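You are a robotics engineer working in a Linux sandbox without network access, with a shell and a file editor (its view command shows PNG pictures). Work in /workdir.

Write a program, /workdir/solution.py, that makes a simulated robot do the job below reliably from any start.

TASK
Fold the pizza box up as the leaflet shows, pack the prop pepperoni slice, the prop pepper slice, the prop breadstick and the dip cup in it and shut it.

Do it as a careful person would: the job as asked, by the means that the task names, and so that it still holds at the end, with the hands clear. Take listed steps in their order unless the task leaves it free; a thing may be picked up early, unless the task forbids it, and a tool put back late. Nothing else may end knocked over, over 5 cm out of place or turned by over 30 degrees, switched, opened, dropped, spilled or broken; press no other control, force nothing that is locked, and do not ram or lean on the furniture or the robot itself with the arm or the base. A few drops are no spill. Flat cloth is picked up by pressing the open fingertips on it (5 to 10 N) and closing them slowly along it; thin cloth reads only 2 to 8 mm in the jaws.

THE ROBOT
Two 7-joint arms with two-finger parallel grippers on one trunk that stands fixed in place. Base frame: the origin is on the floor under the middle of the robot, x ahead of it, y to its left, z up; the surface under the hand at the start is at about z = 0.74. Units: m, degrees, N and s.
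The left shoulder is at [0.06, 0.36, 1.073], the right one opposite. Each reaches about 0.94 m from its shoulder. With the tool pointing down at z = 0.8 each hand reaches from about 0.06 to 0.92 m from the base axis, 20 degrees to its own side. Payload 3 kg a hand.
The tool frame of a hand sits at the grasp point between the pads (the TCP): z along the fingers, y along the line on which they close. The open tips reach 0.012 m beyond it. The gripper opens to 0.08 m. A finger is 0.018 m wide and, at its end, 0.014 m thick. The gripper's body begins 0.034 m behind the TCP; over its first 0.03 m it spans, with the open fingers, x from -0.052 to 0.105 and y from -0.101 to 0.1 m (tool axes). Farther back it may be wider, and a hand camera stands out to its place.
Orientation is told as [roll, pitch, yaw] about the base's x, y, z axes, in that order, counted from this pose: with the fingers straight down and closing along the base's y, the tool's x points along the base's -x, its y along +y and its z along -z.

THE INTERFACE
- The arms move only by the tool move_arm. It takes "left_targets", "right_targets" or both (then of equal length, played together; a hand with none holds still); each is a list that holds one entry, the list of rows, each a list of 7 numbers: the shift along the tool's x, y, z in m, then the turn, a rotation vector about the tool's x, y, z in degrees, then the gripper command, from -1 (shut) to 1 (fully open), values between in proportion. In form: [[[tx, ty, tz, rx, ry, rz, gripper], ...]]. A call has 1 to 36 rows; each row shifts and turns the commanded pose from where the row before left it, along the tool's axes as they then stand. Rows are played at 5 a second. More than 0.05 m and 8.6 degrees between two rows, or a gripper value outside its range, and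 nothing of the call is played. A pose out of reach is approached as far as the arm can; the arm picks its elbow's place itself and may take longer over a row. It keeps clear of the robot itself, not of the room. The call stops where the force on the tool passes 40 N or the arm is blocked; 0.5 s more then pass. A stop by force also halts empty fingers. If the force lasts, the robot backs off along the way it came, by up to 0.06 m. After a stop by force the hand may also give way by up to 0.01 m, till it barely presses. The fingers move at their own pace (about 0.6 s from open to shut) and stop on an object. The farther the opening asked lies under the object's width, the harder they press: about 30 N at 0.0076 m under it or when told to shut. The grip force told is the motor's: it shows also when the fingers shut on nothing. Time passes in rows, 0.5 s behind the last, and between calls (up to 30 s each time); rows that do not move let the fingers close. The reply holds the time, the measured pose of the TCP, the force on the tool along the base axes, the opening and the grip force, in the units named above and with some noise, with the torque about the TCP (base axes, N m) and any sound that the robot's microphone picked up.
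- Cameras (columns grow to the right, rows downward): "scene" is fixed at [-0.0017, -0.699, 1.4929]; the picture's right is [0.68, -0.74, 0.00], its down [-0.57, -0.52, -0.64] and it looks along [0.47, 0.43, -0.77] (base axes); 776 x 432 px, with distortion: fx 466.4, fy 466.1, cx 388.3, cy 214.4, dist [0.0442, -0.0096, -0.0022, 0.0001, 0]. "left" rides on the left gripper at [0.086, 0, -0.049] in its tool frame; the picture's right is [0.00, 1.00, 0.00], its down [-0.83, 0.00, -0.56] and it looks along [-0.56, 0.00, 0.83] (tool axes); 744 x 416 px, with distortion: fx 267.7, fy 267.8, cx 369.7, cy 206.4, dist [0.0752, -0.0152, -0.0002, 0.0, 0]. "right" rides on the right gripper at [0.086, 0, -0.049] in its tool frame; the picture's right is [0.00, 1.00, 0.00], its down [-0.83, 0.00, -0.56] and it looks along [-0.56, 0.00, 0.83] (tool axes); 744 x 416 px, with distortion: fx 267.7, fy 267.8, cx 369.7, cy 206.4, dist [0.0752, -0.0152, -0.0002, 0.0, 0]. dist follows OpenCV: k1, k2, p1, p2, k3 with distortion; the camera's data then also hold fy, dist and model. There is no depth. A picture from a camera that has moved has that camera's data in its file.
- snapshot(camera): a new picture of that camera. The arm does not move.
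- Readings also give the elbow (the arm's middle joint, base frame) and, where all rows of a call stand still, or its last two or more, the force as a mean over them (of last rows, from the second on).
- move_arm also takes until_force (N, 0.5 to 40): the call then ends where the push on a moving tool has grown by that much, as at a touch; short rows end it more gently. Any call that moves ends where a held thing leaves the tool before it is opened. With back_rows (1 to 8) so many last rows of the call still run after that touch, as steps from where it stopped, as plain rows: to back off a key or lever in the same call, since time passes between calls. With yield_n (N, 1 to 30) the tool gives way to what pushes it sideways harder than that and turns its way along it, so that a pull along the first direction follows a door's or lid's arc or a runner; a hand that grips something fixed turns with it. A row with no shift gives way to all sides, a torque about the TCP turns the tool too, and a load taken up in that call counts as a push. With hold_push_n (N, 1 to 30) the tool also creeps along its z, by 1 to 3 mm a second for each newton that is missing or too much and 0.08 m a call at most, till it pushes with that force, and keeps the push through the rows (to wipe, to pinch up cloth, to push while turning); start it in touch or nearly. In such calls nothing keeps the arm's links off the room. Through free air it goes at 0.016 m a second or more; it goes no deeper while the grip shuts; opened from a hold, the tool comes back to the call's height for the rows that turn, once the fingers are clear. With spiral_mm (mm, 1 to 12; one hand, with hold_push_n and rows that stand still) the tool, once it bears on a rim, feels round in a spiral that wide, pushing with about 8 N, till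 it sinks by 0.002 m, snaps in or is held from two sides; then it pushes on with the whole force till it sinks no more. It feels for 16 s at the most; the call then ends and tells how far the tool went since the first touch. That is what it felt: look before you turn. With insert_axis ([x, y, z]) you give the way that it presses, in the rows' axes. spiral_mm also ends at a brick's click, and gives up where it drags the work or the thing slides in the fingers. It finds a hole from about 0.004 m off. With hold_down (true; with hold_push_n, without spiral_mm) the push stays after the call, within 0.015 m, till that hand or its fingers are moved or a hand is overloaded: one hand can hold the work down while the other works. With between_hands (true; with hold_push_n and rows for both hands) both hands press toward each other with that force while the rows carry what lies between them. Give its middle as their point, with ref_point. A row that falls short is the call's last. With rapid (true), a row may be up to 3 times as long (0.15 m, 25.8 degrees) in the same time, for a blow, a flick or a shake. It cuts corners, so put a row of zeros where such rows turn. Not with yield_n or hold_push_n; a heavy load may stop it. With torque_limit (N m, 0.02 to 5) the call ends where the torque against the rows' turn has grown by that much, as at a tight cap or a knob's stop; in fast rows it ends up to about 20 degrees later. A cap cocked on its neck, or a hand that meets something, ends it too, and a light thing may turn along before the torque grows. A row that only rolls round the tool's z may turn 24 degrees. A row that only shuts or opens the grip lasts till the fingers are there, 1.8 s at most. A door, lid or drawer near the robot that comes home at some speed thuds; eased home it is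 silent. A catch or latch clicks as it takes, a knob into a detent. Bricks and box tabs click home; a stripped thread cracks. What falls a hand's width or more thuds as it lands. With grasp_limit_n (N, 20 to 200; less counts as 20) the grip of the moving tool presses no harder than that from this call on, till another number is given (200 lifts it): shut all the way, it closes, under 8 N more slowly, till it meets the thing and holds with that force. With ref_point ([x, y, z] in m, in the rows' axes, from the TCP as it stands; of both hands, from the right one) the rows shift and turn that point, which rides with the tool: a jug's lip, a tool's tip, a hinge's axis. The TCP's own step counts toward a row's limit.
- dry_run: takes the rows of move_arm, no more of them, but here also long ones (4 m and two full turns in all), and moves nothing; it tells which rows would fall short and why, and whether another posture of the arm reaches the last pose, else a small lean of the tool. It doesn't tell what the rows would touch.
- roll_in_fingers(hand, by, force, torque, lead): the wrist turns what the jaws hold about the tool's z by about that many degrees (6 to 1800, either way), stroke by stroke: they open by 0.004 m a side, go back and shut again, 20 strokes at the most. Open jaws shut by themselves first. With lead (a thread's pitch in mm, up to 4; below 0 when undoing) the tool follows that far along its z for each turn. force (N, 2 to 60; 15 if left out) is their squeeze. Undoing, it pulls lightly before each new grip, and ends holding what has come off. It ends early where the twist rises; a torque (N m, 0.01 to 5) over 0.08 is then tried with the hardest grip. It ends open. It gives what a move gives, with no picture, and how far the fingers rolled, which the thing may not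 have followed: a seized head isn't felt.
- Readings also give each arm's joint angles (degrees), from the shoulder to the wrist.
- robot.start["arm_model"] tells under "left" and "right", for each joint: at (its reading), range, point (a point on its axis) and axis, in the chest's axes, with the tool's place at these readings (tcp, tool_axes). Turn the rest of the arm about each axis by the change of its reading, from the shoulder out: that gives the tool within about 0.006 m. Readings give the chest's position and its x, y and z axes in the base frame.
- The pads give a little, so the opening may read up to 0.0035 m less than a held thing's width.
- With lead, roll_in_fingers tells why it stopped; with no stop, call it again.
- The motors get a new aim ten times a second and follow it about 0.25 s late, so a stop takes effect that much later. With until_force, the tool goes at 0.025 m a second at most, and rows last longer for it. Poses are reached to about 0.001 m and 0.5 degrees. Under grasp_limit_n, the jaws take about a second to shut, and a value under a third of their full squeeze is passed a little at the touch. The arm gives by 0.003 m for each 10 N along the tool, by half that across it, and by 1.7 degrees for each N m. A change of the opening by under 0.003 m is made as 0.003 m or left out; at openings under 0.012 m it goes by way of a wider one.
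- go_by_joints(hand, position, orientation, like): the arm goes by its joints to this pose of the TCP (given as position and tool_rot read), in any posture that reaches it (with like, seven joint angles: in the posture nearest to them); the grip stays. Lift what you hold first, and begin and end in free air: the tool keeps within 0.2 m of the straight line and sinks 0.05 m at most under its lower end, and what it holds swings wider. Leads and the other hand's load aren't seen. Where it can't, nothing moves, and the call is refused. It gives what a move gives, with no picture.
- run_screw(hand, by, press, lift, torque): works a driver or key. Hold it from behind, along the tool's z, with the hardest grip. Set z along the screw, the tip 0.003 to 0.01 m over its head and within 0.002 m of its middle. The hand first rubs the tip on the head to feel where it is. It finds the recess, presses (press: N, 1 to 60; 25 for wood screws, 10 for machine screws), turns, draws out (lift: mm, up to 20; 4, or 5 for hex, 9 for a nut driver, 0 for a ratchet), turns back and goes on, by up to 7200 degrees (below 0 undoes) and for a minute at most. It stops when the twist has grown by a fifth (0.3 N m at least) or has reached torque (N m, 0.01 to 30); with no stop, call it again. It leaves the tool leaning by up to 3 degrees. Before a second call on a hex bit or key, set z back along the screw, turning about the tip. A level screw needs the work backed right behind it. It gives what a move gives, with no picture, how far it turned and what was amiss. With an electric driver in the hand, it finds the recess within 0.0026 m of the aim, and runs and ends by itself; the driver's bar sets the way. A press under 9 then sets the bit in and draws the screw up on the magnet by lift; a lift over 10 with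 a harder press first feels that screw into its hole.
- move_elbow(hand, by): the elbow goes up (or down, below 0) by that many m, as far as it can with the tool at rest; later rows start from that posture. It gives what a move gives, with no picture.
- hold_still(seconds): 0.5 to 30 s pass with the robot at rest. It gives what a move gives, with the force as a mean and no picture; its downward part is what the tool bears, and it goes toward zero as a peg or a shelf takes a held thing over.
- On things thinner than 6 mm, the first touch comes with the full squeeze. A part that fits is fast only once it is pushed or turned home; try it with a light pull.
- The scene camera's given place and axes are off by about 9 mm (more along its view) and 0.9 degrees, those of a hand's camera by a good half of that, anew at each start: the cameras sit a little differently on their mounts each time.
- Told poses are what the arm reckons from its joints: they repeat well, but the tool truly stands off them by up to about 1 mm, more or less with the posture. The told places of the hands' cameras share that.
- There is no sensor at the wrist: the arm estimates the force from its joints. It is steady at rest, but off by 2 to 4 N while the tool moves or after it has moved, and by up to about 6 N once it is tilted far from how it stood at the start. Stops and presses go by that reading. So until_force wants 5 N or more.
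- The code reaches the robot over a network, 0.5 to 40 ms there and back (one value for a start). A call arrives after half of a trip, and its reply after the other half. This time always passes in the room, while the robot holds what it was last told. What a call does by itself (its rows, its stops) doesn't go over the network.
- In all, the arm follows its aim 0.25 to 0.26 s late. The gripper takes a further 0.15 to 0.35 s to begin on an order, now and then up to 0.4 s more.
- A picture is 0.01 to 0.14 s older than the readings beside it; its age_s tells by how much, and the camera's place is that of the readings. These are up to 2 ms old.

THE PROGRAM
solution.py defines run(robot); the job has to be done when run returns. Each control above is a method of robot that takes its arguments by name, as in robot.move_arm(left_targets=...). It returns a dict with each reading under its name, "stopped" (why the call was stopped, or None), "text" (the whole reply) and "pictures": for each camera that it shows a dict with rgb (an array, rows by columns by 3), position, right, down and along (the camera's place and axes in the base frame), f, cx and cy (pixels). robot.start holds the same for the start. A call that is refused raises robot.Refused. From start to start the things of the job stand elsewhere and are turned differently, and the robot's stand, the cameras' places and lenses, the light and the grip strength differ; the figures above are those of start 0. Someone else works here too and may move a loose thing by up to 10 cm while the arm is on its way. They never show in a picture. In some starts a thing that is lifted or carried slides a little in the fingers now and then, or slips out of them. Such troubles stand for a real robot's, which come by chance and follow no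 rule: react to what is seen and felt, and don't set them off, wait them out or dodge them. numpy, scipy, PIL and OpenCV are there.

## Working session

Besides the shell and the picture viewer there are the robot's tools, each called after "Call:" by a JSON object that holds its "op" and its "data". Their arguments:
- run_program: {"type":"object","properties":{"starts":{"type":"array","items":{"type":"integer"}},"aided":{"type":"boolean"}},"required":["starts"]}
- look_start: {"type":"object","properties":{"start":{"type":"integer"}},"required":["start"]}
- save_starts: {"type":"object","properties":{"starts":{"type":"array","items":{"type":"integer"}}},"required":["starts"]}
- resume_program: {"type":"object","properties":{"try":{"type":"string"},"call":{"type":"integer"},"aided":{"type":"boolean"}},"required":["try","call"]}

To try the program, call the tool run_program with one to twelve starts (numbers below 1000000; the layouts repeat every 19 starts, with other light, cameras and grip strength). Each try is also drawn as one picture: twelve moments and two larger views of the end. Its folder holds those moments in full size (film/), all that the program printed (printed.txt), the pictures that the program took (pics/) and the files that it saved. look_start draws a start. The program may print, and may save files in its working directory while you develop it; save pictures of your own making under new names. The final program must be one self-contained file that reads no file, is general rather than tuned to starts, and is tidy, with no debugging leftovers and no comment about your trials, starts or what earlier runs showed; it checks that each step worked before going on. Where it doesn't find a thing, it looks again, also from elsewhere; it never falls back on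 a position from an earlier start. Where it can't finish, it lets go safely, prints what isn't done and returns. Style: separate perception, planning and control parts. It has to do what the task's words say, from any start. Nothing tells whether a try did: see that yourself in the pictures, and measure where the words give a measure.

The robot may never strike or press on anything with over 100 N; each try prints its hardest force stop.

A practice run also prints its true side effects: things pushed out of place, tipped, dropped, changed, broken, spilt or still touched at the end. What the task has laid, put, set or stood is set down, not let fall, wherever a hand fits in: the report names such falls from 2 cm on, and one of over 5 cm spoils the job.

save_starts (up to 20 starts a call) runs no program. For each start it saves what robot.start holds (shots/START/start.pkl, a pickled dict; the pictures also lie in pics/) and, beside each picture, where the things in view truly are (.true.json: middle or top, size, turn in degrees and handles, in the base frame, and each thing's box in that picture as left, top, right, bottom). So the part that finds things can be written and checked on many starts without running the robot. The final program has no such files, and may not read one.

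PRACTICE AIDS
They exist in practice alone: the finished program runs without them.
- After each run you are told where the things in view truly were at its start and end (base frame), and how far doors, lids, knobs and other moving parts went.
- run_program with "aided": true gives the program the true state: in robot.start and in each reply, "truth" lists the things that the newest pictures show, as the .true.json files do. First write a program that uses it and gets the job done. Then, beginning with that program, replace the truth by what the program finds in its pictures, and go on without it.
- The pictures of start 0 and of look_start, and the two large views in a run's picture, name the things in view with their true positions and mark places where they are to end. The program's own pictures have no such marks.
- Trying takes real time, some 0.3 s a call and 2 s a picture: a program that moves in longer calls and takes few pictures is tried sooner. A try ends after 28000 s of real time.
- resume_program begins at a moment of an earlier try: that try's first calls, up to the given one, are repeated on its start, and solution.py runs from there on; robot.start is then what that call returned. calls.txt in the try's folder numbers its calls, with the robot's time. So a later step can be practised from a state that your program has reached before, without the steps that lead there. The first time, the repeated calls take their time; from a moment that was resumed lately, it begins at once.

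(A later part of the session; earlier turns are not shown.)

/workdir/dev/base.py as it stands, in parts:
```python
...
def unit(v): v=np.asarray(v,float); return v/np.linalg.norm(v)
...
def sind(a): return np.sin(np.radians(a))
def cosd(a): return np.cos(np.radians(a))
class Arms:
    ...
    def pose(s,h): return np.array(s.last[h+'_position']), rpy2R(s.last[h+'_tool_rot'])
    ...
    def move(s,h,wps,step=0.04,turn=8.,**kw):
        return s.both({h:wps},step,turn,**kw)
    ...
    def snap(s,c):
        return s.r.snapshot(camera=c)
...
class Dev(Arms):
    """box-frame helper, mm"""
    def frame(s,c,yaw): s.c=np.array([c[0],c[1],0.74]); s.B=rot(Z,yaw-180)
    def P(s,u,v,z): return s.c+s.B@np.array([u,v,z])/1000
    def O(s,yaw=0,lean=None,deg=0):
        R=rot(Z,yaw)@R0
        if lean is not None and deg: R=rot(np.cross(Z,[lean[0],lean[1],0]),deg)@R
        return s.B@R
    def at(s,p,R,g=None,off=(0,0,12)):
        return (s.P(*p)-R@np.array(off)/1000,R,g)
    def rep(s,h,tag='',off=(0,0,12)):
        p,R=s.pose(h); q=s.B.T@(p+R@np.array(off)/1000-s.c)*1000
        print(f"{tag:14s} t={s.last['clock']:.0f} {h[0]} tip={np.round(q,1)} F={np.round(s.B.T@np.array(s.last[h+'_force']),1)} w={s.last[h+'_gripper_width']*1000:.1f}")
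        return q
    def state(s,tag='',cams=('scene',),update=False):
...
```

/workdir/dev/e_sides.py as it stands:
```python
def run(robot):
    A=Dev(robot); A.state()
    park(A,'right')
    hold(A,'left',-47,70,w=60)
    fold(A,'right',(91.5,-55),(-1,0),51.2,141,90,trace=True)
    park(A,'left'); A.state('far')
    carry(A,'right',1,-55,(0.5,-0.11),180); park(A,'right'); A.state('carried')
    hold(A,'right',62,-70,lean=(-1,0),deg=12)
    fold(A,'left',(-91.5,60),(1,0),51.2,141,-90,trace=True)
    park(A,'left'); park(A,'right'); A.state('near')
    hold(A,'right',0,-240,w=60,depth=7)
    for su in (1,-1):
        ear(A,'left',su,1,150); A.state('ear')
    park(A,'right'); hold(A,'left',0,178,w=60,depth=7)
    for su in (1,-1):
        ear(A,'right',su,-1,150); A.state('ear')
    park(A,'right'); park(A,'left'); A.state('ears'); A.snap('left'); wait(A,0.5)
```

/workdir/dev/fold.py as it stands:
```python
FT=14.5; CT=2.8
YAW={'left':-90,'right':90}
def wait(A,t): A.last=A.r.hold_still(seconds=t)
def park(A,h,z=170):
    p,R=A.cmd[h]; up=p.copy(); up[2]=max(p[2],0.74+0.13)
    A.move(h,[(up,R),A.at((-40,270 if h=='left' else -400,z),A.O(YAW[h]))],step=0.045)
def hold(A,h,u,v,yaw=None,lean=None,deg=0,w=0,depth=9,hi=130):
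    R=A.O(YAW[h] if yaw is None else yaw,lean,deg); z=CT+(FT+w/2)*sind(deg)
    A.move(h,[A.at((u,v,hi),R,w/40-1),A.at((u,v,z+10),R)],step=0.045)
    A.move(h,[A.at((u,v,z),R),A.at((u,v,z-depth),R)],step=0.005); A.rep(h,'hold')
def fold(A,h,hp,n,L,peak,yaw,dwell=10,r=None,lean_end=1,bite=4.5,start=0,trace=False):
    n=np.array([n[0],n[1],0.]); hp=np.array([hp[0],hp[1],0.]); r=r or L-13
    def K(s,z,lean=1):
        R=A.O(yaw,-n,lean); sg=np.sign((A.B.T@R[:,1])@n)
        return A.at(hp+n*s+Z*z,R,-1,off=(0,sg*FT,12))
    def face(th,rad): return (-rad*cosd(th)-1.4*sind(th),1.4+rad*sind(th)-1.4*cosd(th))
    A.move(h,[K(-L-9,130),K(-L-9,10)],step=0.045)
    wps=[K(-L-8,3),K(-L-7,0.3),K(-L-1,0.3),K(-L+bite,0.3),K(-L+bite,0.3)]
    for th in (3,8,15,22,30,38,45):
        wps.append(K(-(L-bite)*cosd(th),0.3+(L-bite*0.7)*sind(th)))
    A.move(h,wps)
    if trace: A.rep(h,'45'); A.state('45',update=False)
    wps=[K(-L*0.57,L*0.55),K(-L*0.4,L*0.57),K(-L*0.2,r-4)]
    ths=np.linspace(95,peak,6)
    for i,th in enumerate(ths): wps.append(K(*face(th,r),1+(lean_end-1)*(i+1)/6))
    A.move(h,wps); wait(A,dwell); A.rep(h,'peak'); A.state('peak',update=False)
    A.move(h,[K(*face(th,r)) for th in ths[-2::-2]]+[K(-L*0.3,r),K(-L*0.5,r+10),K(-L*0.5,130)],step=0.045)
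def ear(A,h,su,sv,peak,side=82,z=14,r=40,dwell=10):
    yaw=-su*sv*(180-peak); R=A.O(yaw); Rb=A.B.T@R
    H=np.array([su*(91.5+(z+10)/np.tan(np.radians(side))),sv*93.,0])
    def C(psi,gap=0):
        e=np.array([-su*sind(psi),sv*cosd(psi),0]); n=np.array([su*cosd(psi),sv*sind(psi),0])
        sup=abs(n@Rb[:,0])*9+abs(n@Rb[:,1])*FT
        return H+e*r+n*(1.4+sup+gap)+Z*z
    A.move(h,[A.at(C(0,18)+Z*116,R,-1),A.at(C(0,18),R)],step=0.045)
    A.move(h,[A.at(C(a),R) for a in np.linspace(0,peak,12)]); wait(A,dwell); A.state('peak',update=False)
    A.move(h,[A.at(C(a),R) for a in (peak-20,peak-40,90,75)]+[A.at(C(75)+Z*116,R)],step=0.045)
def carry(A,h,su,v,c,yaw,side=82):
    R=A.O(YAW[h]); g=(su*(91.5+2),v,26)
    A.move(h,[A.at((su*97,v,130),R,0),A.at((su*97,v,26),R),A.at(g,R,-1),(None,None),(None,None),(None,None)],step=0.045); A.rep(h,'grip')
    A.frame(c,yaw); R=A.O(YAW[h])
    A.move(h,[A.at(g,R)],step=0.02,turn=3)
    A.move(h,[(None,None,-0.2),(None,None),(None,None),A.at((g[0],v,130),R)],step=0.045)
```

Call:
{"op": "resume_program", "data": {"try": "020_start4", "call": 5, "aided": true}}

```text
start 4: the program ran to its end; ended at 15 s after 5 calls; force stops 1, the hardest at 40 N; side effects: pizza is still touched; picture: runs/023_start4/film.png
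truly, at the start (base frame, m): pizza box middle [0.577, -0.093, 0.741], turned 178.0 degrees; prop pepperoni slice middle [0.571, 0.389, 0.751], turned 32.0 degrees; pizza box inside top [0.577, -0.095, 0.743], turned 178.0 degrees; prop pepper slice middle [0.692, 0.187, 0.751], turned -151.0 degrees; prop breadstick middle [0.502, 0.203, 0.751], turned -101.0 degrees; dip cup middle [0.365, 0.243, 0.753], turned 131.0 degrees; pizza box right side middle [0.46, -0.09, 0.741], turned to 0.0 degrees (shut 90.0, open 0.0); pizza box right back ear middle [0.457, -0.211, 0.741], turned to 0.0 degrees (shut 90.0, open 0.0); pizza box back wall middle [0.574, -0.215, 0.741], turned to -0.0 degrees (shut 90.0, open 0.0); pizza box right front ear middle [0.463, 0.033, 0.741], turned to -0.0 degrees (shut 90.0, open 0.0); pizza box front wall middle [0.58, 0.029, 0.741], turned to -0.0 degrees (shut 90.0, open 0.0); pizza box right lid wing middle [0.463, -0.333, 0.741], turned to 0.0 degrees (shut 90.0, open 0.0); pizza box left side middle [0.694, -0.096, 0.741], turned to 0.0 degrees (shut 90.0, open 0.0); pizza box lid middle [0.57, -0.332, 0.741], turned to 0.0 degrees (shut 90.0, open 0.0); pizza box left back ear middle [0.691, -0.218, 0.741], turned to 0.0 degrees (shut 90.0, open 0.0); pizza box wall top middle [0.581, 0.058, 0.741], turned to -0.0 degrees (shut 90.0, open 0.0)
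truly, at the end (base frame, m): pizza box middle [0.578, -0.094, 0.741], turned 178.0 degrees; pizza box inside top [0.578, -0.096, 0.743], turned 178.0 degrees; pizza box front wall middle [0.581, 0.028, 0.742], turned to 0.0 degrees (shut 90.0, open 0.0); pizza box left side middle [0.695, -0.097, 0.742], turned to 0.0 degrees (shut 90.0, open 0.0); pizza box right front ear middle [0.464, 0.032, 0.742], turned to 0.0 degrees (shut 90.0, open 0.0); pizza box wall top middle [0.582, 0.057, 0.742], turned to -0.0 degrees (shut 90.0, open 0.0); pizza box left back ear middle [0.691, -0.219, 0.742], turned to 0.0 degrees (shut 90.0, open 0.0); pizza box right side middle [0.461, -0.091, 0.742], turned to 0.0 degrees (shut 90.0, open 0.0); pizza box inner wall middle [0.583, 0.086, 0.742], turned to -0.0 degrees (shut 90.0, open 0.0); leaflet middle [0.9, -0.098, 0.873], turned -88.0 degrees; pizza box left front ear middle [0.698, 0.025, 0.742], turned to 0.0 degrees (shut 90.0, open 0.0); pizza box back wall middle [0.574, -0.216, 0.742], turned to 0.0 degrees (shut 90.0, open 0.0); pizza box left lid wing middle [0.678, -0.34, 0.742], turned to -0.0 degrees (shut 90.0, open 0.0); pizza box right back ear middle [0.457, -0.212, 0.742], turned to 0.0 degrees (shut 90.0, open 0.0); pizza box lid middle [0.571, -0.333, 0.742], turned to -0.0 degrees (shut 90.0, open 0.0); pizza box right lid wing middle [0.464, -0.334, 0.742], turned to 0.0 degrees (shut 90.0, open 0.0)
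truly, parts that move: pizza box right side turns from 90 (shut) to 0 (open) degrees: 0 at the start, 0 to 0 on the way, 0 at the end; pizza box right back ear turns from 90 (shut) to 0 (open) degrees: 0 at the start, 0 to 0 on the way, 0 at the end; pizza box back wall turns from 90 (shut) to 0 (open) degrees: -0 at the start, -0 to -0 on the way, 0 at the end; pizza box right front ear turns from 90 (shut) to 0 (open) degrees: -0 at the start, -0 to -0 on the way, 0 at the end; pizza box front wall turns from 90 (shut) to 0 (open) degrees: -0 at the start, -0 to -0 on the way, 0 at the end; pizza box right lid wing turns from 90 (shut) to 0 (open) degrees: 0 at the start, 0 to 0 on the way, 0 at the end; pizza box left side turns from 90 (shut) to 0 (open) degrees: 0 at the start, 0 to 0 on the way, 0 at the end; pizza box lid turns from 90 (shut) to 0 (open) degrees: 0 at the start, 0 to 0 on the way, -0 at the end
clock: 11.9
left_position: [0.5334, -0.022, 0.7557]
left_tool_rot: [0.1, 0.1, -91.6]
left_force: [-0.2, -0.9, 5.2]
left_torque: [0.03, 0.18, -0.07]
left_gripper_width: 0.0602
left_finger_force: 0.3
left_joint angles: [23.9, 41.4, 14.4, 111.2, -19.6, 29.8, -39.7]
left_elbow: [0.298, 0.232, 1.2571]
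right_position: [0.7419, -0.1507, 0.7858]
right_tool_rot: [1.0, -0.1, 88.2]
right_force: [-0.7, 0.2, 1.5]
right_torque: [-0.01, -0.21, -0.3]
right_gripper_width: 0.0061
right_finger_force: 3.9
right_joint angles: [22.5, 51.5, -6.9, 83.5, 8.1, 46.3, -75.7]
right_elbow: [0.3389, -0.255, 1.2051]
right joints allow a turn about the tool's z of: [200.0, -160.0]
chest position: [-0.0002, 0.0001, 1.0731]
chest axes: [[1.0, 0.0, 0.0002], [0.0, 1.0, -0.0001], [-0.0002, 0.0001, 1.0]]
stops so far: 1, the hardest at 40 N
stopped in row 12 (right hand): the force on the tool passed its limit at 40 N (the readings are from after the stop); the commanded pose is now the measured one
wait           t=13 r tip=[166.  -53.3  33.6] F=[-0.6 -0.   1.1] w=0.0
wait           t=14 r tip=[166.1 -53.3  33.7] F=[-1.  -0.   0.9] w=0.0
wait           t=15 r tip=[166.  -53.3  33.6] F=[-0.8 -0.   0.8] w=0.0
```

```bash
cd /workdir
python - <<'E'
s=open('dev/fold.py').read()
s=s.replace("def park(","def sync(A,h): A.cmd[h]=A.pose(h)\ndef park(")
s=s.replace("A.at((u,v,z+10),R)],step=0.045)\n","A.at((u,v,z+10),R)],step=0.045); sync(A,h)\n")
s=s.replace("K(-L-9,10)],step=0.045)\n","K(-L-9,10)],step=0.045); sync(A,h)\n")
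s=s.replace("A.at(C(0,18),R)],step=0.045)\n","A.at(C(0,18),R)],step=0.045); sync(A,h)\n")
open('dev/fold.py','w').write(s)
E
cat > dev/e1.py <<'E'
def run(robot):
    A=Dev(robot); A.state()
    park(A,'right')
    hold(A,'left',47,70,w=60)
    fold(A,'right',(-91.5,-55),(1,0),51.2,141,90,trace=True)
    park(A,'left'); A.state('near')
    carry(A,'right',-1,-55,(0.5,-0.11),180); park(A,'right'); A.state('carried')
    hold(A,'left',-62,70,lean=(1,0),deg=12,depth=11)
    fold(A,'right',(91.5,-55),(-1,0),51.2,141,90,trace=True)
    park(A,'left'); park(A,'right'); A.state('far')
    hold(A,'right',0,-240,w=60,depth=7)
    for su in (1,-1):
        ear(A,'left',su,1,150); A.state('ear')
    park(A,'right'); hold(A,'left',0,178,w=60,depth=7)
    for su in (1,-1):
        ear(A,'right',su,-1,150); A.state('ear')
    park(A,'right'); park(A,'left'); A.state('ears'); A.snap('left'); wait(A,0.5)
E
cat dev/base.py dev/fold.py dev/e1.py > solution.py
```

```text
(no output)
```

Call:
{"op": "run_program", "data": {"starts": [4], "aided": true}}

```text
start 4: the program ran to its end; ended at 163 s after 64 calls; force stops 1, the hardest at 40 N; side effects: none; picture: runs/024_start4/film.png
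truly, at the start (base frame, m): pizza box middle [0.577, -0.093, 0.741], turned 178.0 degrees; prop pepperoni slice middle [0.571, 0.389, 0.751], turned 32.0 degrees; pizza box inside top [0.577, -0.095, 0.743], turned 178.0 degrees; prop pepper slice middle [0.692, 0.187, 0.751], turned -151.0 degrees; prop breadstick middle [0.502, 0.203, 0.751], turned -101.0 degrees; dip cup middle [0.365, 0.243, 0.753], turned 131.0 degrees; pizza box right side middle [0.46, -0.09, 0.741], turned to 0.0 degrees (shut 90.0, open 0.0); pizza box right back ear middle [0.457, -0.211, 0.741], turned to 0.0 degrees (shut 90.0, open 0.0); pizza box back wall middle [0.574, -0.215, 0.741], turned to -0.0 degrees (shut 90.0, open 0.0); pizza box right front ear middle [0.463, 0.033, 0.741], turned to -0.0 degrees (shut 90.0, open 0.0); pizza box front wall middle [0.58, 0.029, 0.741], turned to -0.0 degrees (shut 90.0, open 0.0); pizza box right lid wing middle [0.463, -0.333, 0.741], turned to 0.0 degrees (shut 90.0, open 0.0); pizza box left side middle [0.694, -0.096, 0.741], turned to 0.0 degrees (shut 90.0, open 0.0); pizza box lid middle [0.57, -0.332, 0.741], turned to 0.0 degrees (shut 90.0, open 0.0); pizza box left back ear middle [0.691, -0.218, 0.741], turned to 0.0 degrees (shut 90.0, open 0.0); pizza box wall top middle [0.581, 0.058, 0.741], turned to -0.0 degrees (shut 90.0, open 0.0)
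truly, at the end (base frame, m): pizza box middle [0.575, -0.097, 0.742], turned 177.0 degrees; prop pepperoni slice middle [0.571, 0.389, 0.751], turned 32.0 degrees; pizza box inside top [0.575, -0.099, 0.743], turned 177.0 degrees; prop pepper slice middle [0.692, 0.187, 0.751], turned -151.0 degrees; prop breadstick middle [0.502, 0.203, 0.751], turned -101.0 degrees; dip cup middle [0.365, 0.243, 0.753], turned 131.0 degrees; pizza box lid flap middle [0.555, -0.448, 0.742], turned to 0.1 degrees (shut 90.0, open 0.0); pizza box inner wall middle [0.585, 0.082, 0.741], turned to 0.2 degrees (shut 90.0, open 0.0); pizza box wall top middle [0.584, 0.054, 0.742], turned to -0.2 degrees (shut 90.0, open 0.0); pizza box front wall middle [0.582, 0.025, 0.742], turned to -0.0 degrees (shut 90.0, open 0.0); pizza box right front ear middle [0.465, 0.032, 0.742], turned to 0.7 degrees (shut 90.0, open 0.0); pizza box lid middle [0.561, -0.336, 0.741], turned to 0.0 degrees (shut 90.0, open 0.0); pizza box right lid wing middle [0.454, -0.333, 0.742], turned to 0.1 degrees (shut 90.0, open 0.0); pizza box left front ear middle [0.699, 0.019, 0.744], turned to -0.1 degrees (shut 90.0, open 0.0); pizza box left lid wing middle [0.668, -0.345, 0.742], turned to 0.1 degrees (shut 90.0, open 0.0); pizza box right side middle [0.458, -0.09, 0.742], turned to 1.1 degrees (shut 90.0, open 0.0)
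truly, parts that move: pizza box right side turns from 90 (shut) to 0 (open) degrees: 0 at the start, 0 to 1.3 on the way, 1.1 at the end; pizza box right back ear turns from 90 (shut) to 0 (open) degrees: 0 at the start, 0 to 0.1 on the way, 0.1 at the end; pizza box back wall turns from 90 (shut) to 0 (open) degrees: -0 at the start, -0 to -0 on the way, 0 at the end; pizza box right front ear turns from 90 (shut) to 0 (open) degrees: -0 at the start, -0 to 0.8 on the way, 0.7 at the end; pizza box front wall turns from 90 (shut) to 0 (open) degrees: -0 at the start, -0 to 0.6 on the way, -0 at the end; pizza box right lid wing turns from 90 (shut) to 0 (open) degrees: 0 at the start, 0 to 0.1 on the way, 0.1 at the end; pizza box left side turns from 90 (shut) to 0 (open) degrees: 0 at the start, 0 to 6.3 on the way, 6.3 at the end; pizza box lid turns from 90 (shut) to 0 (open) degrees: 0 at the start, 0 to 0 on the way, 0 at the end
   [] 
hold           t=8 l tip=[48.2 69.6  3.6] F=[-5.9  5.8 21.5] w=60.5
45             t=15 r tip=[-139.5  -54.4   33.6] F=[-0.3 -0.5 -0.4] w=0.0
   [45]  | moved 2.1 -1.5 0.3
peak           t=29 r tip=[-77.7 -54.1  26.2] F=[ 0.  -0.1 -0.1] w=0.0
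   [peak]  | moved 2.4 -1.5 0.3
   [near]  | moved 1.8 -1.0 0.3
grip           t=35 r tip=[-93.5 -54.2  25.7] F=[-0.8  0.1  1. ] w=0.0
   [carried]  | moved 78.8 16.1 -1.2
hold           t=45 l tip=[-60.5  70.6   4.1] F=[-8.3  5.8 23. ] w=0.0
   !! ['right'] stopped in row 14 (right hand): the force on the tool passed its limit at 40 N (the readings are from after the stop); the commanded pose is now the measured one
45             t=52 r tip=[138.3 -55.   33.4] F=[-1.   0.3  0.4] w=0.0
   [45] FarS=6 | moved -5.1 -2.6 -2.0
peak           t=65 r tip=[ 76.5 -54.9  26.8] F=[ 0.3 -0.7  0.1] w=0.0
   [peak] FarS=6 | moved -4.6 -2.7 -2.0
   [far]  | moved -4.6 -2.8 -2.0
hold           t=75 r tip=[   0.9 -241.1    2.6] F=[-5.8 -2.1 18.2] w=60.2
   [peak] FarS=6 | moved 0.4 0.2 0.0
   [ear]  | moved 0.3 0.3 0.0
   [peak]  | moved -0.0 -0.0 0.0
   [ear]  | moved 0.0 0.0 -0.0
hold           t=120 l tip=[  0.9 177.7   3.4] F=[-5.1  4.5 21.4] w=60.5
   [peak] FarS=6 | moved 0.6 -0.4 -0.1
   [ear] FarS=6 | moved 0.6 -0.4 -0.1
   [peak]  | moved 0.1 -0.2 0.0
   [ear] FarS=6 | moved 0.0 -0.2 0.0
   [ears]  | moved -0.1 0.0 0.0
```

```bash
cd /workdir
python - <<'E'
s=open('dev/fold.py').read()
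a=s.index("def hold("); b=s.index("def fold(")
s=s[:a]+'''def hold(A,h,u,v,yaw=None,lean=None,deg=0,w=0,depth=10,hi=130,against=(0,0)):
    R=A.O(YAW[h] if yaw is None else yaw,lean,deg); z=CT+(FT+w/2)*sind(deg)
    A.move(h,[A.at((u,v,hi),R,w/40-1),A.at((u,v,z+10),R)],step=0.045); sync(A,h)
    d=np.array([0.06,0.36 if h=='left' else -0.36,0])-A.P(u,v,0)*[1,1,0]; d=A.B.T@unit(d)*0.3*depth-np.array([*against,0])*1.0
    A.move(h,[A.at((u,v,z),R),A.at((u+d[0],v+d[1],z-depth),R)],step=0.005); A.rep(h,'hold')
def need(A,n,lo):
    if A.ang.get(n,0)<lo: raise SystemExit(f'FAILED {n}')
'''+s[b:]
s=s.replace("bite=4.5","bite=6.5").replace("def K(s,z,lean=1)","def K(s,z,lean=1.5)").replace(",0.3)",",0.6)").replace("0.3+(L","0.6+(L")
open('dev/fold.py','w').write(s)
E
cat > dev/e1.py <<'E'
def run(robot):
    try: go(robot)
    except SystemExit as e: print(e)
def go(robot):
    A=Dev(robot); A.state()
    park(A,'right')
    hold(A,'left',47,70,w=60,against=(1,0))
    fold(A,'right',(-91.5,-55),(1,0),51.2,141,90,trace=True)
    park(A,'left'); A.state('near'); need(A,'right side',60)
    carry(A,'right',-1,-55,(0.5,-0.11),180); park(A,'right'); A.state('carried')
    hold(A,'left',-62,70,lean=(1,0),deg=12,depth=11,against=(-1,0))
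    fold(A,'right',(91.5,-55),(-1,0),51.2,141,90,trace=True)
    park(A,'left'); park(A,'right'); A.state('far'); need(A,'left side',60)
    hold(A,'right',0,-240,w=60,depth=7)
    for su in (1,-1):
        ear(A,'left',su,1,150); A.state('ear')
    park(A,'right'); hold(A,'left',0,178,w=60,depth=7)
    for su in (1,-1):
        ear(A,'right',su,-1,150); A.state('ear')
    park(A,'right'); park(A,'left'); A.state('ears'); A.snap('left'); wait(A,0.5)
E
cat dev/base.py dev/fold.py dev/e1.py > solution.py
```

```text
(no output)
```

Call:
{"op": "run_program", "data": {"starts": [4], "aided": true}}

```text
start 4: the program ran to its end; ended at 30 s after 13 calls; force stops 1, the hardest at 40 N; side effects: none; picture: runs/025_start4/film.png
truly, at the start (base frame, m): pizza box middle [0.577, -0.093, 0.741], turned 178.0 degrees; prop pepperoni slice middle [0.571, 0.389, 0.751], turned 32.0 degrees; pizza box inside top [0.577, -0.095, 0.743], turned 178.0 degrees; prop pepper slice middle [0.692, 0.187, 0.751], turned -151.0 degrees; prop breadstick middle [0.502, 0.203, 0.751], turned -101.0 degrees; dip cup middle [0.365, 0.243, 0.753], turned 131.0 degrees; pizza box right side middle [0.46, -0.09, 0.741], turned to 0.0 degrees (shut 90.0, open 0.0); pizza box right back ear middle [0.457, -0.211, 0.741], turned to 0.0 degrees (shut 90.0, open 0.0); pizza box back wall middle [0.574, -0.215, 0.741], turned to -0.0 degrees (shut 90.0, open 0.0); pizza box right front ear middle [0.463, 0.033, 0.741], turned to -0.0 degrees (shut 90.0, open 0.0); pizza box front wall middle [0.58, 0.029, 0.741], turned to -0.0 degrees (shut 90.0, open 0.0); pizza box right lid wing middle [0.463, -0.333, 0.741], turned to 0.0 degrees (shut 90.0, open 0.0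); pizza box left side middle [0.694, -0.096, 0.741], turned to 0.0 degrees (shut 90.0, open 0.0); pizza box lid middle [0.57, -0.332, 0.741], turned to 0.0 degrees (shut 90.0, open 0.0); pizza box left back ear middle [0.691, -0.218, 0.741], turned to 0.0 degrees (shut 90.0, open 0.0); pizza box wall top middle [0.581, 0.058, 0.741], turned to -0.0 degrees (shut 90.0, open 0.0)
truly, at the end (base frame, m): pizza box middle [0.58, -0.093, 0.741], turned 179.0 degrees; prop pepperoni slice middle [0.571, 0.389, 0.751], turned 32.0 degrees; pizza box inside top [0.58, -0.094, 0.743], turned 179.0 degrees; prop pepper slice middle [0.692, 0.187, 0.751], turned -151.0 degrees; prop breadstick middle [0.502, 0.203, 0.751], turned -101.0 degrees; pizza box right side middle [0.462, -0.091, 0.742], turned to 0.3 degrees (shut 90.0, open 0.0); pizza box right back ear middle [0.461, -0.212, 0.742], turned to 0.0 degrees (shut 90.0, open 0.0); pizza box inner wall middle [0.583, 0.087, 0.742], turned to -0.0 degrees (shut 90.0, open 0.0); pizza box back wall middle [0.577, -0.215, 0.741], turned to -0.0 degrees (shut 90.0, open 0.0); pizza box wall top middle [0.582, 0.058, 0.742], turned to -0.0 degrees (shut 90.0, open 0.0); pizza box right front ear middle [0.465, 0.032, 0.742], turned to 0.0 degrees (shut 90.0, open 0.0); pizza box front wall middle [0.582, 0.03, 0.742], turned to 0.0 degrees (shut 90.0, open 0.0); pizza box right lid wing middle [0.468, -0.334, 0.742], turned to 0.0 degrees (shut 90.0, open 0.0); pizza box lid middle [0.575, -0.332, 0.741], turned to 0.0 degrees (shut 90.0, open 0.0); pizza box left front ear middle [0.699, 0.028, 0.742], turned to 0.0 degrees (shut 90.0, open 0.0); pizza box left side middle [0.697, -0.095, 0.742], turned to 0.0 degrees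 (shut 90.0, open 0.0)
truly, parts that move: pizza box right side turns from 90 (shut) to 0 (open) degrees: 0 at the start, 0 to 0.3 on the way, 0.3 at the end; pizza box right back ear turns from 90 (shut) to 0 (open) degrees: 0 at the start, 0 to 0 on the way, 0 at the end; pizza box back wall turns from 90 (shut) to 0 (open) degrees: -0 at the start, -0 to -0 on the way, -0 at the end; pizza box right front ear turns from 90 (shut) to 0 (open) degrees: -0 at the start, -0 to -0 on the way, 0 at the end; pizza box front wall turns from 90 (shut) to 0 (open) degrees: -0 at the start, -0 to -0 on the way, 0 at the end; pizza box right lid wing turns from 90 (shut) to 0 (open) degrees: 0 at the start, 0 to 0 on the way, 0 at the end; pizza box left side turns from 90 (shut) to 0 (open) degrees: 0 at the start, 0 to 0 on the way, 0 at the end; pizza box lid turns from 90 (shut) to 0 (open) degrees: 0 at the start, 0 to 0 on the way, 0 at the end
   [] 
hold           t=8 l tip=[47.6 70.5  3.5] F=[ 1.7  1.3 18.8] w=59.8
   !! ['right'] stopped in row 5 (left hand): the force on the tool passed its limit at 40 N (the readings are from after the stop); the commanded pose is now the measured one
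45             t=13 r tip=[-154.2  -56.2    0.2] F=[-0.5 -0.5  1.3] w=0.0
   [45]  | moved 2.3 0.3 0.6
peak           t=26 r tip=[-77.6 -54.8  26.3] F=[-1.6  0.3 -0.1] w=0.0
   [peak]  | moved 2.4 0.2 0.7
   [near]  | moved 2.6 0.1 0.6
FAILED right side
```

```bash
cd /workdir; cp dev/e1.py dev/e_sides.py; head -7 runs/025_start4/calls.txt; cat > dev/e1.py <<'E'
def run(robot):
    A=Dev(robot); A.frame([0.577,-0.093],178.35); A.state(); h='right'
    hp=np.array([-91.5,-55,0]); n=X; L=51.2; bite=6.5
    def K(s,z,lean=1.5):
        R=A.O(90,-n,lean); sg=np.sign((A.B.T@R[:,1])@n)
        return A.at(hp+n*s+Z*z,R,-1,off=(0,sg*FT,12))
    A.move(h,[K(-L-8,3),K(-L-7,0.6),K(-L-2,0.6)])
    wps=[K(-L+b,0.6) for b in (0,2,3.5,5,6.5,8)]+[K(-(L-8)*cosd(th),0.6+(L-6)*sind(th)) for th in (3,8,15)]
    for w in wps:
        A.move(h,[w,(None,None),(None,None)]); A.rep(h,''); A.rep('left',''); A.state(update=False)
E
cat dev/base.py dev/fold.py dev/e1.py > solution.py
```

```text
1 0.1 s snapshot
2 3.2 s move_arm
3 6.8 s move_arm
4 8.3 s move_arm
5 11.4 s move_arm
6 12.9 s move_arm
7 13.0 s snapshot
```

Call:
{"op": "resume_program", "data": {"try": "025_start4", "call": 5, "aided": true}}

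```text
start 4: the program ran to its end; ended at 23 s after 20 calls; force stops 0; side effects: pizza is still touched; pizza right side is still touched; picture: runs/026_start4/film.png
truly, at the start (base frame, m): pizza box middle [0.577, -0.093, 0.741], turned 178.0 degrees; prop pepperoni slice middle [0.571, 0.389, 0.751], turned 32.0 degrees; pizza box inside top [0.577, -0.095, 0.743], turned 178.0 degrees; prop pepper slice middle [0.692, 0.187, 0.751], turned -151.0 degrees; prop breadstick middle [0.502, 0.203, 0.751], turned -101.0 degrees; dip cup middle [0.365, 0.243, 0.753], turned 131.0 degrees; pizza box right side middle [0.46, -0.09, 0.741], turned to 0.0 degrees (shut 90.0, open 0.0); pizza box right back ear middle [0.457, -0.211, 0.741], turned to 0.0 degrees (shut 90.0, open 0.0); pizza box back wall middle [0.574, -0.215, 0.741], turned to -0.0 degrees (shut 90.0, open 0.0); pizza box right front ear middle [0.463, 0.033, 0.741], turned to -0.0 degrees (shut 90.0, open 0.0); pizza box front wall middle [0.58, 0.029, 0.741], turned to -0.0 degrees (shut 90.0, open 0.0); pizza box right lid wing middle [0.463, -0.333, 0.741], turned to 0.0 degrees (shut 90.0, open 0.0); pizza box left side middle [0.694, -0.096, 0.741], turned to 0.0 degrees (shut 90.0, open 0.0); pizza box lid middle [0.57, -0.332, 0.741], turned to 0.0 degrees (shut 90.0, open 0.0); pizza box left back ear middle [0.691, -0.218, 0.741], turned to 0.0 degrees (shut 90.0, open 0.0); pizza box wall top middle [0.581, 0.058, 0.741], turned to -0.0 degrees (shut 90.0, open 0.0)
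truly, at the end (base frame, m): pizza box middle [0.58, -0.093, 0.742], turned 179.0 degrees; prop pepperoni slice middle [0.571, 0.389, 0.751], turned 32.0 degrees; pizza box inside top [0.58, -0.095, 0.743], turned 179.0 degrees; prop pepper slice middle [0.692, 0.187, 0.751], turned -151.0 degrees; prop breadstick middle [0.502, 0.203, 0.751], turned -101.0 degrees; dip cup middle [0.365, 0.243, 0.753], turned 131.0 degrees; pizza box right side middle [0.463, -0.092, 0.746], turned to 10.5 degrees (shut 90.0, open 0.0); pizza box front wall middle [0.581, 0.029, 0.741], turned to 0.0 degrees (shut 90.0, open 0.0); pizza box right back ear middle [0.462, -0.213, 0.746], turned to 0.0 degrees (shut 90.0, open 0.0); pizza box left front ear middle [0.698, 0.029, 0.741], turned to 0.0 degrees (shut 90.0, open 0.0); pizza box wall top middle [0.581, 0.058, 0.742], turned to -0.0 degrees (shut 90.0, open 0.0); pizza box left side middle [0.697, -0.094, 0.742], turned to 0.0 degrees (shut 90.0, open 0.0); pizza box inner wall middle [0.581, 0.087, 0.742], turned to -0.0 degrees (shut 90.0, open 0.0); pizza box back wall middle [0.578, -0.215, 0.742], turned to -0.0 degrees (shut 90.0, open 0.0); pizza box right front ear middle [0.464, 0.031, 0.746], turned to 0.0 degrees (shut 90.0, open 0.0); pizza box right lid wing middle [0.47, -0.334, 0.742], turned to 0.0 degrees (shut 90.0, open 0.0)
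truly, parts that move: pizza box right side turns from 90 (shut) to 0 (open) degrees: 0 at the start, 0 to 10.5 on the way, 10.5 at the end; pizza box right back ear turns from 90 (shut) to 0 (open) degrees: 0 at the start, 0 to 0 on the way, 0 at the end; pizza box back wall turns from 90 (shut) to 0 (open) degrees: -0 at the start, -0 to -0 on the way, -0 at the end; pizza box right front ear turns from 90 (shut) to 0 (open) degrees: -0 at the start, -0 to -0 on the way, 0 at the end; pizza box front wall turns from 90 (shut) to 0 (open) degrees: -0 at the start, -0 to -0 on the way, 0 at the end; pizza box right lid wing turns from 90 (shut) to 0 (open) degrees: 0 at the start, 0 to 0 on the way, 0 at the end; pizza box left side turns from 90 (shut) to 0 (open) degrees: 0 at the start, 0 to 0 on the way, 0 at the end; pizza box lid turns from 90 (shut) to 0 (open) degrees: 0 at the start, 0 to 0 on the way, 0 at the end
   []  | moved -0.0 0.2 0.1
               t=14 r tip=[-156.6  -56.1    0.7] F=[-0.3 -0.8  1.5] w=0.0
               t=14 l tip=[47.4 70.6  3.6] F=[ 0.9  1.3 19.2] w=59.8
   []  | moved -0.0 0.0 0.0
               t=15 r tip=[-155.6  -55.5    0.7] F=[-3.9  0.5  1.6] w=0.0
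               t=15 l tip=[47.4 70.6  3.6] F=[ 1.3  1.2 19.1] w=59.8
   []  | moved 0.0 -0.1 0.0
               t=16 r tip=[-155.1  -55.7    0.7] F=[-7.4 -0.1  2.7] w=0.0
               t=16 l tip=[47.5 70.6  3.6] F=[ 1.7  1.  18.7] w=59.8
   []  | moved 0.3 -0.2 0.2
               t=17 r tip=[-154.6  -56.     0.6] F=[-9.1 -2.   2.9] w=0.0
               t=17 l tip=[47.6 70.6  3.6] F=[ 2.3  1.1 18.5] w=59.8
   []  | moved 0.6 -0.4 0.3
               t=18 r tip=[-153.8  -56.7    1. ] F=[-9.5 -1.9  2.6] w=0.0
               t=18 l tip=[47.9 70.8  3.6] F=[ 3.4  1.6 18. ] w=59.7
   []  | moved 1.2 -0.2 0.5
               t=20 r tip=[-152.4  -57.2    0.7] F=[-11.4  -4.5   3.4] w=0.0
               t=20 l tip=[48.5 71.   3.7] F=[ 4.1  2.7 18. ] w=59.5
   []  | moved 2.2 0.1 0.9
               t=21 r tip=[-152.5  -57.3    1.4] F=[-9.3 -3.4  0.4] w=0.0
               t=21 l tip=[48.5 71.   3.7] F=[ 4.   2.9 18.2] w=59.5
   []  | moved 2.2 0.1 0.9
               t=22 r tip=[-151.3  -57.6    5.2] F=[-8.9 -3.9 -0.8] w=0.0
               t=22 l tip=[48.7 71.1  3.7] F=[ 4.2  2.1 18. ] w=59.5
   [] NearS=5 | moved 2.7 0.1 1.0
               t=23 r tip=[-150.7  -57.7   10.1] F=[-7.6 -3.8 -3. ] w=0.0
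               t=23 l tip=[48.7 71.1  3.7] F=[ 4.1  2.3 18.2] w=59.5
   [] NearS=10 | moved 2.6 0.1 1.0
```

```bash
cd /workdir
python - <<'E'
s=open('dev/fold.py').read()
s=s.replace("K(-L-1,0.6),K(-L+bite,0.6),K(-L+bite,0.6)]","K(-L-3,0.6)]+[K(-L+b,0.6) for b in np.linspace(-1.5,bite,6)]+[K(-L+bite,0.6)]")
s=s.replace("bite=6.5","bite=6")
open('dev/fold.py','w').write(s)
E
cp dev/e_sides.py dev/e1.py
cat dev/base.py dev/fold.py dev/e1.py > solution.py
```

```text
(no output)
```

Call:
{"op": "run_program", "data": {"starts": [4], "aided": true}}

```text
start 4: the program ran to its end; ended at 33 s after 13 calls; force stops 0; side effects: none; picture: runs/027_start4/film.png
truly, at the start (base frame, m): pizza box middle [0.577, -0.093, 0.741], turned 178.0 degrees; prop pepperoni slice middle [0.571, 0.389, 0.751], turned 32.0 degrees; pizza box inside top [0.577, -0.095, 0.743], turned 178.0 degrees; prop pepper slice middle [0.692, 0.187, 0.751], turned -151.0 degrees; prop breadstick middle [0.502, 0.203, 0.751], turned -101.0 degrees; dip cup middle [0.365, 0.243, 0.753], turned 131.0 degrees; pizza box right side middle [0.46, -0.09, 0.741], turned to 0.0 degrees (shut 90.0, open 0.0); pizza box right back ear middle [0.457, -0.211, 0.741], turned to 0.0 degrees (shut 90.0, open 0.0); pizza box back wall middle [0.574, -0.215, 0.741], turned to -0.0 degrees (shut 90.0, open 0.0); pizza box right front ear middle [0.463, 0.033, 0.741], turned to -0.0 degrees (shut 90.0, open 0.0); pizza box front wall middle [0.58, 0.029, 0.741], turned to -0.0 degrees (shut 90.0, open 0.0); pizza box right lid wing middle [0.463, -0.333, 0.741], turned to 0.0 degrees (shut 90.0, open 0.0); pizza box left side middle [0.694, -0.096, 0.741], turned to 0.0 degrees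 (shut 90.0, open 0.0); pizza box lid middle [0.57, -0.332, 0.741], turned to 0.0 degrees (shut 90.0, open 0.0); pizza box left back ear middle [0.691, -0.218, 0.741], turned to 0.0 degrees (shut 90.0, open 0.0); pizza box wall top middle [0.581, 0.058, 0.741], turned to -0.0 degrees (shut 90.0, open 0.0)
truly, at the end (base frame, m): pizza box middle [0.579, -0.092, 0.741], turned 180.0 degrees; prop pepperoni slice middle [0.571, 0.389, 0.751], turned 32.0 degrees; pizza box inside top [0.579, -0.094, 0.743], turned 180.0 degrees; prop pepper slice middle [0.692, 0.187, 0.751], turned -151.0 degrees; prop breadstick middle [0.502, 0.203, 0.751], turned -101.0 degrees; pizza box right side middle [0.462, -0.092, 0.746], turned to 11.0 degrees (shut 90.0, open 0.0); pizza box right back ear middle [0.462, -0.214, 0.746], turned to 0.0 degrees (shut 90.0, open 0.0); pizza box inner wall middle [0.579, 0.087, 0.742], turned to -0.0 degrees (shut 90.0, open 0.0); pizza box back wall middle [0.578, -0.215, 0.742], turned to 0.0 degrees (shut 90.0, open 0.0); pizza box wall top middle [0.579, 0.059, 0.742], turned to -0.0 degrees (shut 90.0, open 0.0); pizza box right front ear middle [0.462, 0.03, 0.746], turned to 0.0 degrees (shut 90.0, open 0.0); pizza box front wall middle [0.579, 0.03, 0.742], turned to 0.5 degrees (shut 90.0, open 0.0); pizza box right lid wing middle [0.471, -0.335, 0.742], turned to 0.0 degrees (shut 90.0, open 0.0); pizza box lid middle [0.578, -0.332, 0.742], turned to -0.0 degrees (shut 90.0, open 0.0); pizza box left front ear middle [0.696, 0.03, 0.742], turned to 0.5 degrees (shut 90.0, open 0.0); pizza box left side middle [0.696, -0.093, 0.742], turned to 0.0 degrees (shut 90.0, open 0.0)
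truly, parts that move: pizza box right side turns from 90 (shut) to 0 (open) degrees: 0 at the start, 0 to 11 on the way, 11 at the end; pizza box right back ear turns from 90 (shut) to 0 (open) degrees: 0 at the start, 0 to 0 on the way, 0 at the end; pizza box back wall turns from 90 (shut) to 0 (open) degrees: -0 at the start, -0 to -0 on the way, 0 at the end; pizza box right front ear turns from 90 (shut) to 0 (open) degrees: -0 at the start, -0 to -0 on the way, 0 at the end; pizza box front wall turns from 90 (shut) to 0 (open) degrees: -0 at the start, -0 to 0.5 on the way, 0.5 at the end; pizza box right lid wing turns from 90 (shut) to 0 (open) degrees: 0 at the start, 0 to 0 on the way, 0 at the end; pizza box left side turns from 90 (shut) to 0 (open) degrees: 0 at the start, 0 to 0 on the way, 0 at the end; pizza box lid turns from 90 (shut) to 0 (open) degrees: 0 at the start, 0 to 0 on the way, -0 at the end
   [] 
hold           t=8 l tip=[47.4 69.8  3.6] F=[ 0.5 -1.  18.3] w=59.7
45             t=16 r tip=[-136.9  -54.8   33.6] F=[-0.6 -0.8  0.1] w=0.0
   [45] NearS=11 | moved 3.3 0.2 1.4
peak           t=28 r tip=[-76.6 -55.8  26.4] F=[0.1 0.5 0.1] w=0.0
   [peak] NearS=11 | moved 2.8 0.2 1.4
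   [near] NearS=11 | moved 1.7 0.3 1.4
FAILED right side
```

```bash
cd /workdir; python - <<'E'
s=open('dev/fold.py').read()
a=s.index("def fold("); b=s.index("def ear(")
s=s[:a]+'''def fold(A,h,hp,n,L,peak,yaw,dwell=10,r=None,lean_end=1,bite=5.5,trace=False):
    n=np.array([n[0],n[1],0.]); hp=np.array([hp[0],hp[1],0.]); r=r or L-13
    def K(s,z,lean=0.7):
        R=A.O(yaw,-n,lean); sg=np.sign((A.B.T@R[:,1])@n)
        return A.at(hp+n*s+Z*z,R,-1,off=(0,sg*FT,12))
    def face(th,rad): return (-rad*cosd(th)-1.4*sind(th),1.4+rad*sind(th)-1.4*cosd(th))
    def pry(bite,ths,z0=0.):
        w=[K(-L-6,3),K(-L-5,z0),K(-L-2,z0)]+[K(-L+b,z0) for b in np.linspace(-0.5,bite,5)]
        return w+[K(-L*cosd(th)+bite+th*0.06,z0+(L-3)*sind(th)) for th in ths]
    A.move(h,[K(-L-9,130),K(-L-9,10)],step=0.045); sync(A,h)
    A.move(h,pry(bite,(4,10,17,24,30))+[K(-L-4,20),K(-L-7,10)])
    if trace: A.state('pried',update=False)
    A.move(h,pry(bite+2,(4,10,17,24,31,38,45)))
    if trace: A.rep(h,'45'); A.state('45',update=False)
    wps=[K(-L*0.42,L*0.62),K(-L*0.3,L*0.6),K(-L*0.15,r-3)]
    ths=np.linspace(95,peak,6)
    for i,th in enumerate(ths): wps.append(K(*face(th,r),1+(lean_end-1)*(i+1)/6))
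    A.move(h,wps); wait(A,dwell); A.rep(h,'peak'); A.state('peak',update=False)
    A.move(h,[K(*face(th,r)) for th in ths[-2::-2]]+[K(-L*0.3,r),K(-L*0.5,r+10),K(-L*0.5,130)],step=0.045)
'''+s[b:]
s=s.replace("depth=10,hi","depth=12,hi").replace("np.array([*against,0])*1.0","np.array([*against,0])*1.5")
open('dev/fold.py','w').write(s)
E
sed -i 's/depth=11,/depth=12,/' dev/e1.py
cat dev/base.py dev/fold.py dev/e1.py > solution.py
```

```text
(no output)
```

Call:
{"op": "run_program", "data": {"starts": [4], "aided": true}}

```text
start 4: the program ran to its end; ended at 36 s after 15 calls; force stops 0; side effects: none; picture: runs/028_start4/film.png
truly, at the start (base frame, m): pizza box middle [0.577, -0.093, 0.741], turned 178.0 degrees; prop pepperoni slice middle [0.571, 0.389, 0.751], turned 32.0 degrees; pizza box inside top [0.577, -0.095, 0.743], turned 178.0 degrees; prop pepper slice middle [0.692, 0.187, 0.751], turned -151.0 degrees; prop breadstick middle [0.502, 0.203, 0.751], turned -101.0 degrees; dip cup middle [0.365, 0.243, 0.753], turned 131.0 degrees; pizza box right side middle [0.46, -0.09, 0.741], turned to 0.0 degrees (shut 90.0, open 0.0); pizza box right back ear middle [0.457, -0.211, 0.741], turned to 0.0 degrees (shut 90.0, open 0.0); pizza box back wall middle [0.574, -0.215, 0.741], turned to -0.0 degrees (shut 90.0, open 0.0); pizza box right front ear middle [0.463, 0.033, 0.741], turned to -0.0 degrees (shut 90.0, open 0.0); pizza box front wall middle [0.58, 0.029, 0.741], turned to -0.0 degrees (shut 90.0, open 0.0); pizza box right lid wing middle [0.463, -0.333, 0.741], turned to 0.0 degrees (shut 90.0, open 0.0); pizza box left side middle [0.694, -0.096, 0.741], turned to 0.0 degrees (shut 90.0, open 0.0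); pizza box lid middle [0.57, -0.332, 0.741], turned to 0.0 degrees (shut 90.0, open 0.0); pizza box left back ear middle [0.691, -0.218, 0.741], turned to 0.0 degrees (shut 90.0, open 0.0); pizza box wall top middle [0.581, 0.058, 0.741], turned to -0.0 degrees (shut 90.0, open 0.0)
truly, at the end (base frame, m): pizza box middle [0.59, -0.092, 0.742], turned -178.0 degrees; prop pepperoni slice middle [0.571, 0.389, 0.751], turned 32.0 degrees; pizza box inside top [0.59, -0.094, 0.743], turned -178.0 degrees; prop pepper slice middle [0.692, 0.187, 0.751], turned -151.0 degrees; prop breadstick middle [0.502, 0.203, 0.751], turned -101.0 degrees; pizza box right side middle [0.474, -0.096, 0.75], turned to 19.9 degrees (shut 90.0, open 0.0); pizza box right back ear middle [0.479, -0.218, 0.75], turned to 0.1 degrees (shut 90.0, open 0.0); pizza box inner wall middle [0.584, 0.088, 0.742], turned to -0.1 degrees (shut 90.0, open 0.0); pizza box right front ear middle [0.47, 0.027, 0.75], turned to -0.0 degrees (shut 90.0, open 0.0); pizza box back wall middle [0.594, -0.214, 0.741], turned to -0.0 degrees (shut 90.0, open 0.0); pizza box wall top middle [0.585, 0.059, 0.742], turned to -0.2 degrees (shut 90.0, open 0.0); pizza box front wall middle [0.586, 0.03, 0.742], turned to 0.7 degrees (shut 90.0, open 0.0); pizza box right lid wing middle [0.491, -0.338, 0.741], turned to 0.0 degrees (shut 90.0, open 0.0); pizza box left front ear middle [0.703, 0.034, 0.743], turned to 1.0 degrees (shut 90.0, open 0.0); pizza box lid middle [0.598, -0.331, 0.741], turned to 0.0 degrees (shut 90.0, open 0.0); pizza box left side middle [0.707, -0.088, 0.742], turned to 1.3 degrees (shut 90.0, open 0.0)
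truly, parts that move: pizza box right side turns from 90 (shut) to 0 (open) degrees: 0 at the start, 0 to 47.6 on the way, 19.9 at the end; pizza box right back ear turns from 90 (shut) to 0 (open) degrees: 0 at the start, 0 to 0.1 on the way, 0.1 at the end; pizza box back wall turns from 90 (shut) to 0 (open) degrees: -0 at the start, -0 to 0.1 on the way, -0 at the end; pizza box right front ear turns from 90 (shut) to 0 (open) degrees: -0 at the start, -0 to -0 on the way, -0 at the end; pizza box front wall turns from 90 (shut) to 0 (open) degrees: -0 at the start, -0 to 0.8 on the way, 0.7 at the end; pizza box right lid wing turns from 90 (shut) to 0 (open) degrees: 0 at the start, 0 to 0 on the way, 0 at the end; pizza box left side turns from 90 (shut) to 0 (open) degrees: 0 at the start, 0 to 1.4 on the way, 1.3 at the end; pizza box lid turns from 90 (shut) to 0 (open) degrees: 0 at the start, 0 to 0 on the way, 0 at the end
   [] 
hold           t=8 l tip=[47.4 69.9  3.6] F=[ 2.5 -0.  23.8] w=59.8
   [pried] NearS=4 | moved 2.0 -0.7 0.8
45             t=18 r tip=[-134.5  -56.4   35. ] F=[-9.8 -3.2  2.8] w=0.0
   [45] NearS=48 | moved 2.8 -1.1 1.4
peak           t=32 r tip=[-77.  -55.4  27.1] F=[-0.6  0.3  0.4] w=0.0
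   [peak] NearS=20 | moved 14.2 0.5 3.5
   [near] NearS=20 | moved 13.0 1.2 3.5
FAILED right side
```

```bash
cd /workdir; python - <<'E'
s=open('dev/fold.py').read()
a=s.index("    def pry(bite"); b=s.index("    ths=np.linspace(95")
s=s[:a]+'''    def pry(bite,top,lap,z0=0.):
        w=[K(-L-6,3),K(-L-5,z0),K(-L-2,z0)]+[K(-L+b,z0) for b in np.linspace(-0.5,bite,5)]
        for th in [4]+list(np.linspace(10,top,int((top-10)/7)+1)):
            s,z=face(th,L); w.append(K(s+bite*(1-th/130),max(z0,z-lap*min(1,th/15))))
        return w
    A.move(h,[K(-L-9,130),K(-L-9,10)],step=0.045); sync(A,h)
    A.move(h,pry(bite,30,1)+[K(-L-4,20),K(-L-7,10)])
    if trace: A.state('pried',update=False)
    A.move(h,pry(bite+1,45,3)+[K(-L+2,26),K(-L-7,10)])
    if trace: A.state('pried',update=False)
    A.move(h,pry(bite+2,75,8))
    if trace: A.rep(h,'75'); A.state('75',update=False)
    wps=[K(-L*0.12,r+1)]
'''+s[b:]
open('dev/fold.py','w').write(s)
E
cat dev/base.py dev/fold.py dev/e1.py > solution.py
```

```text
(no output)
```

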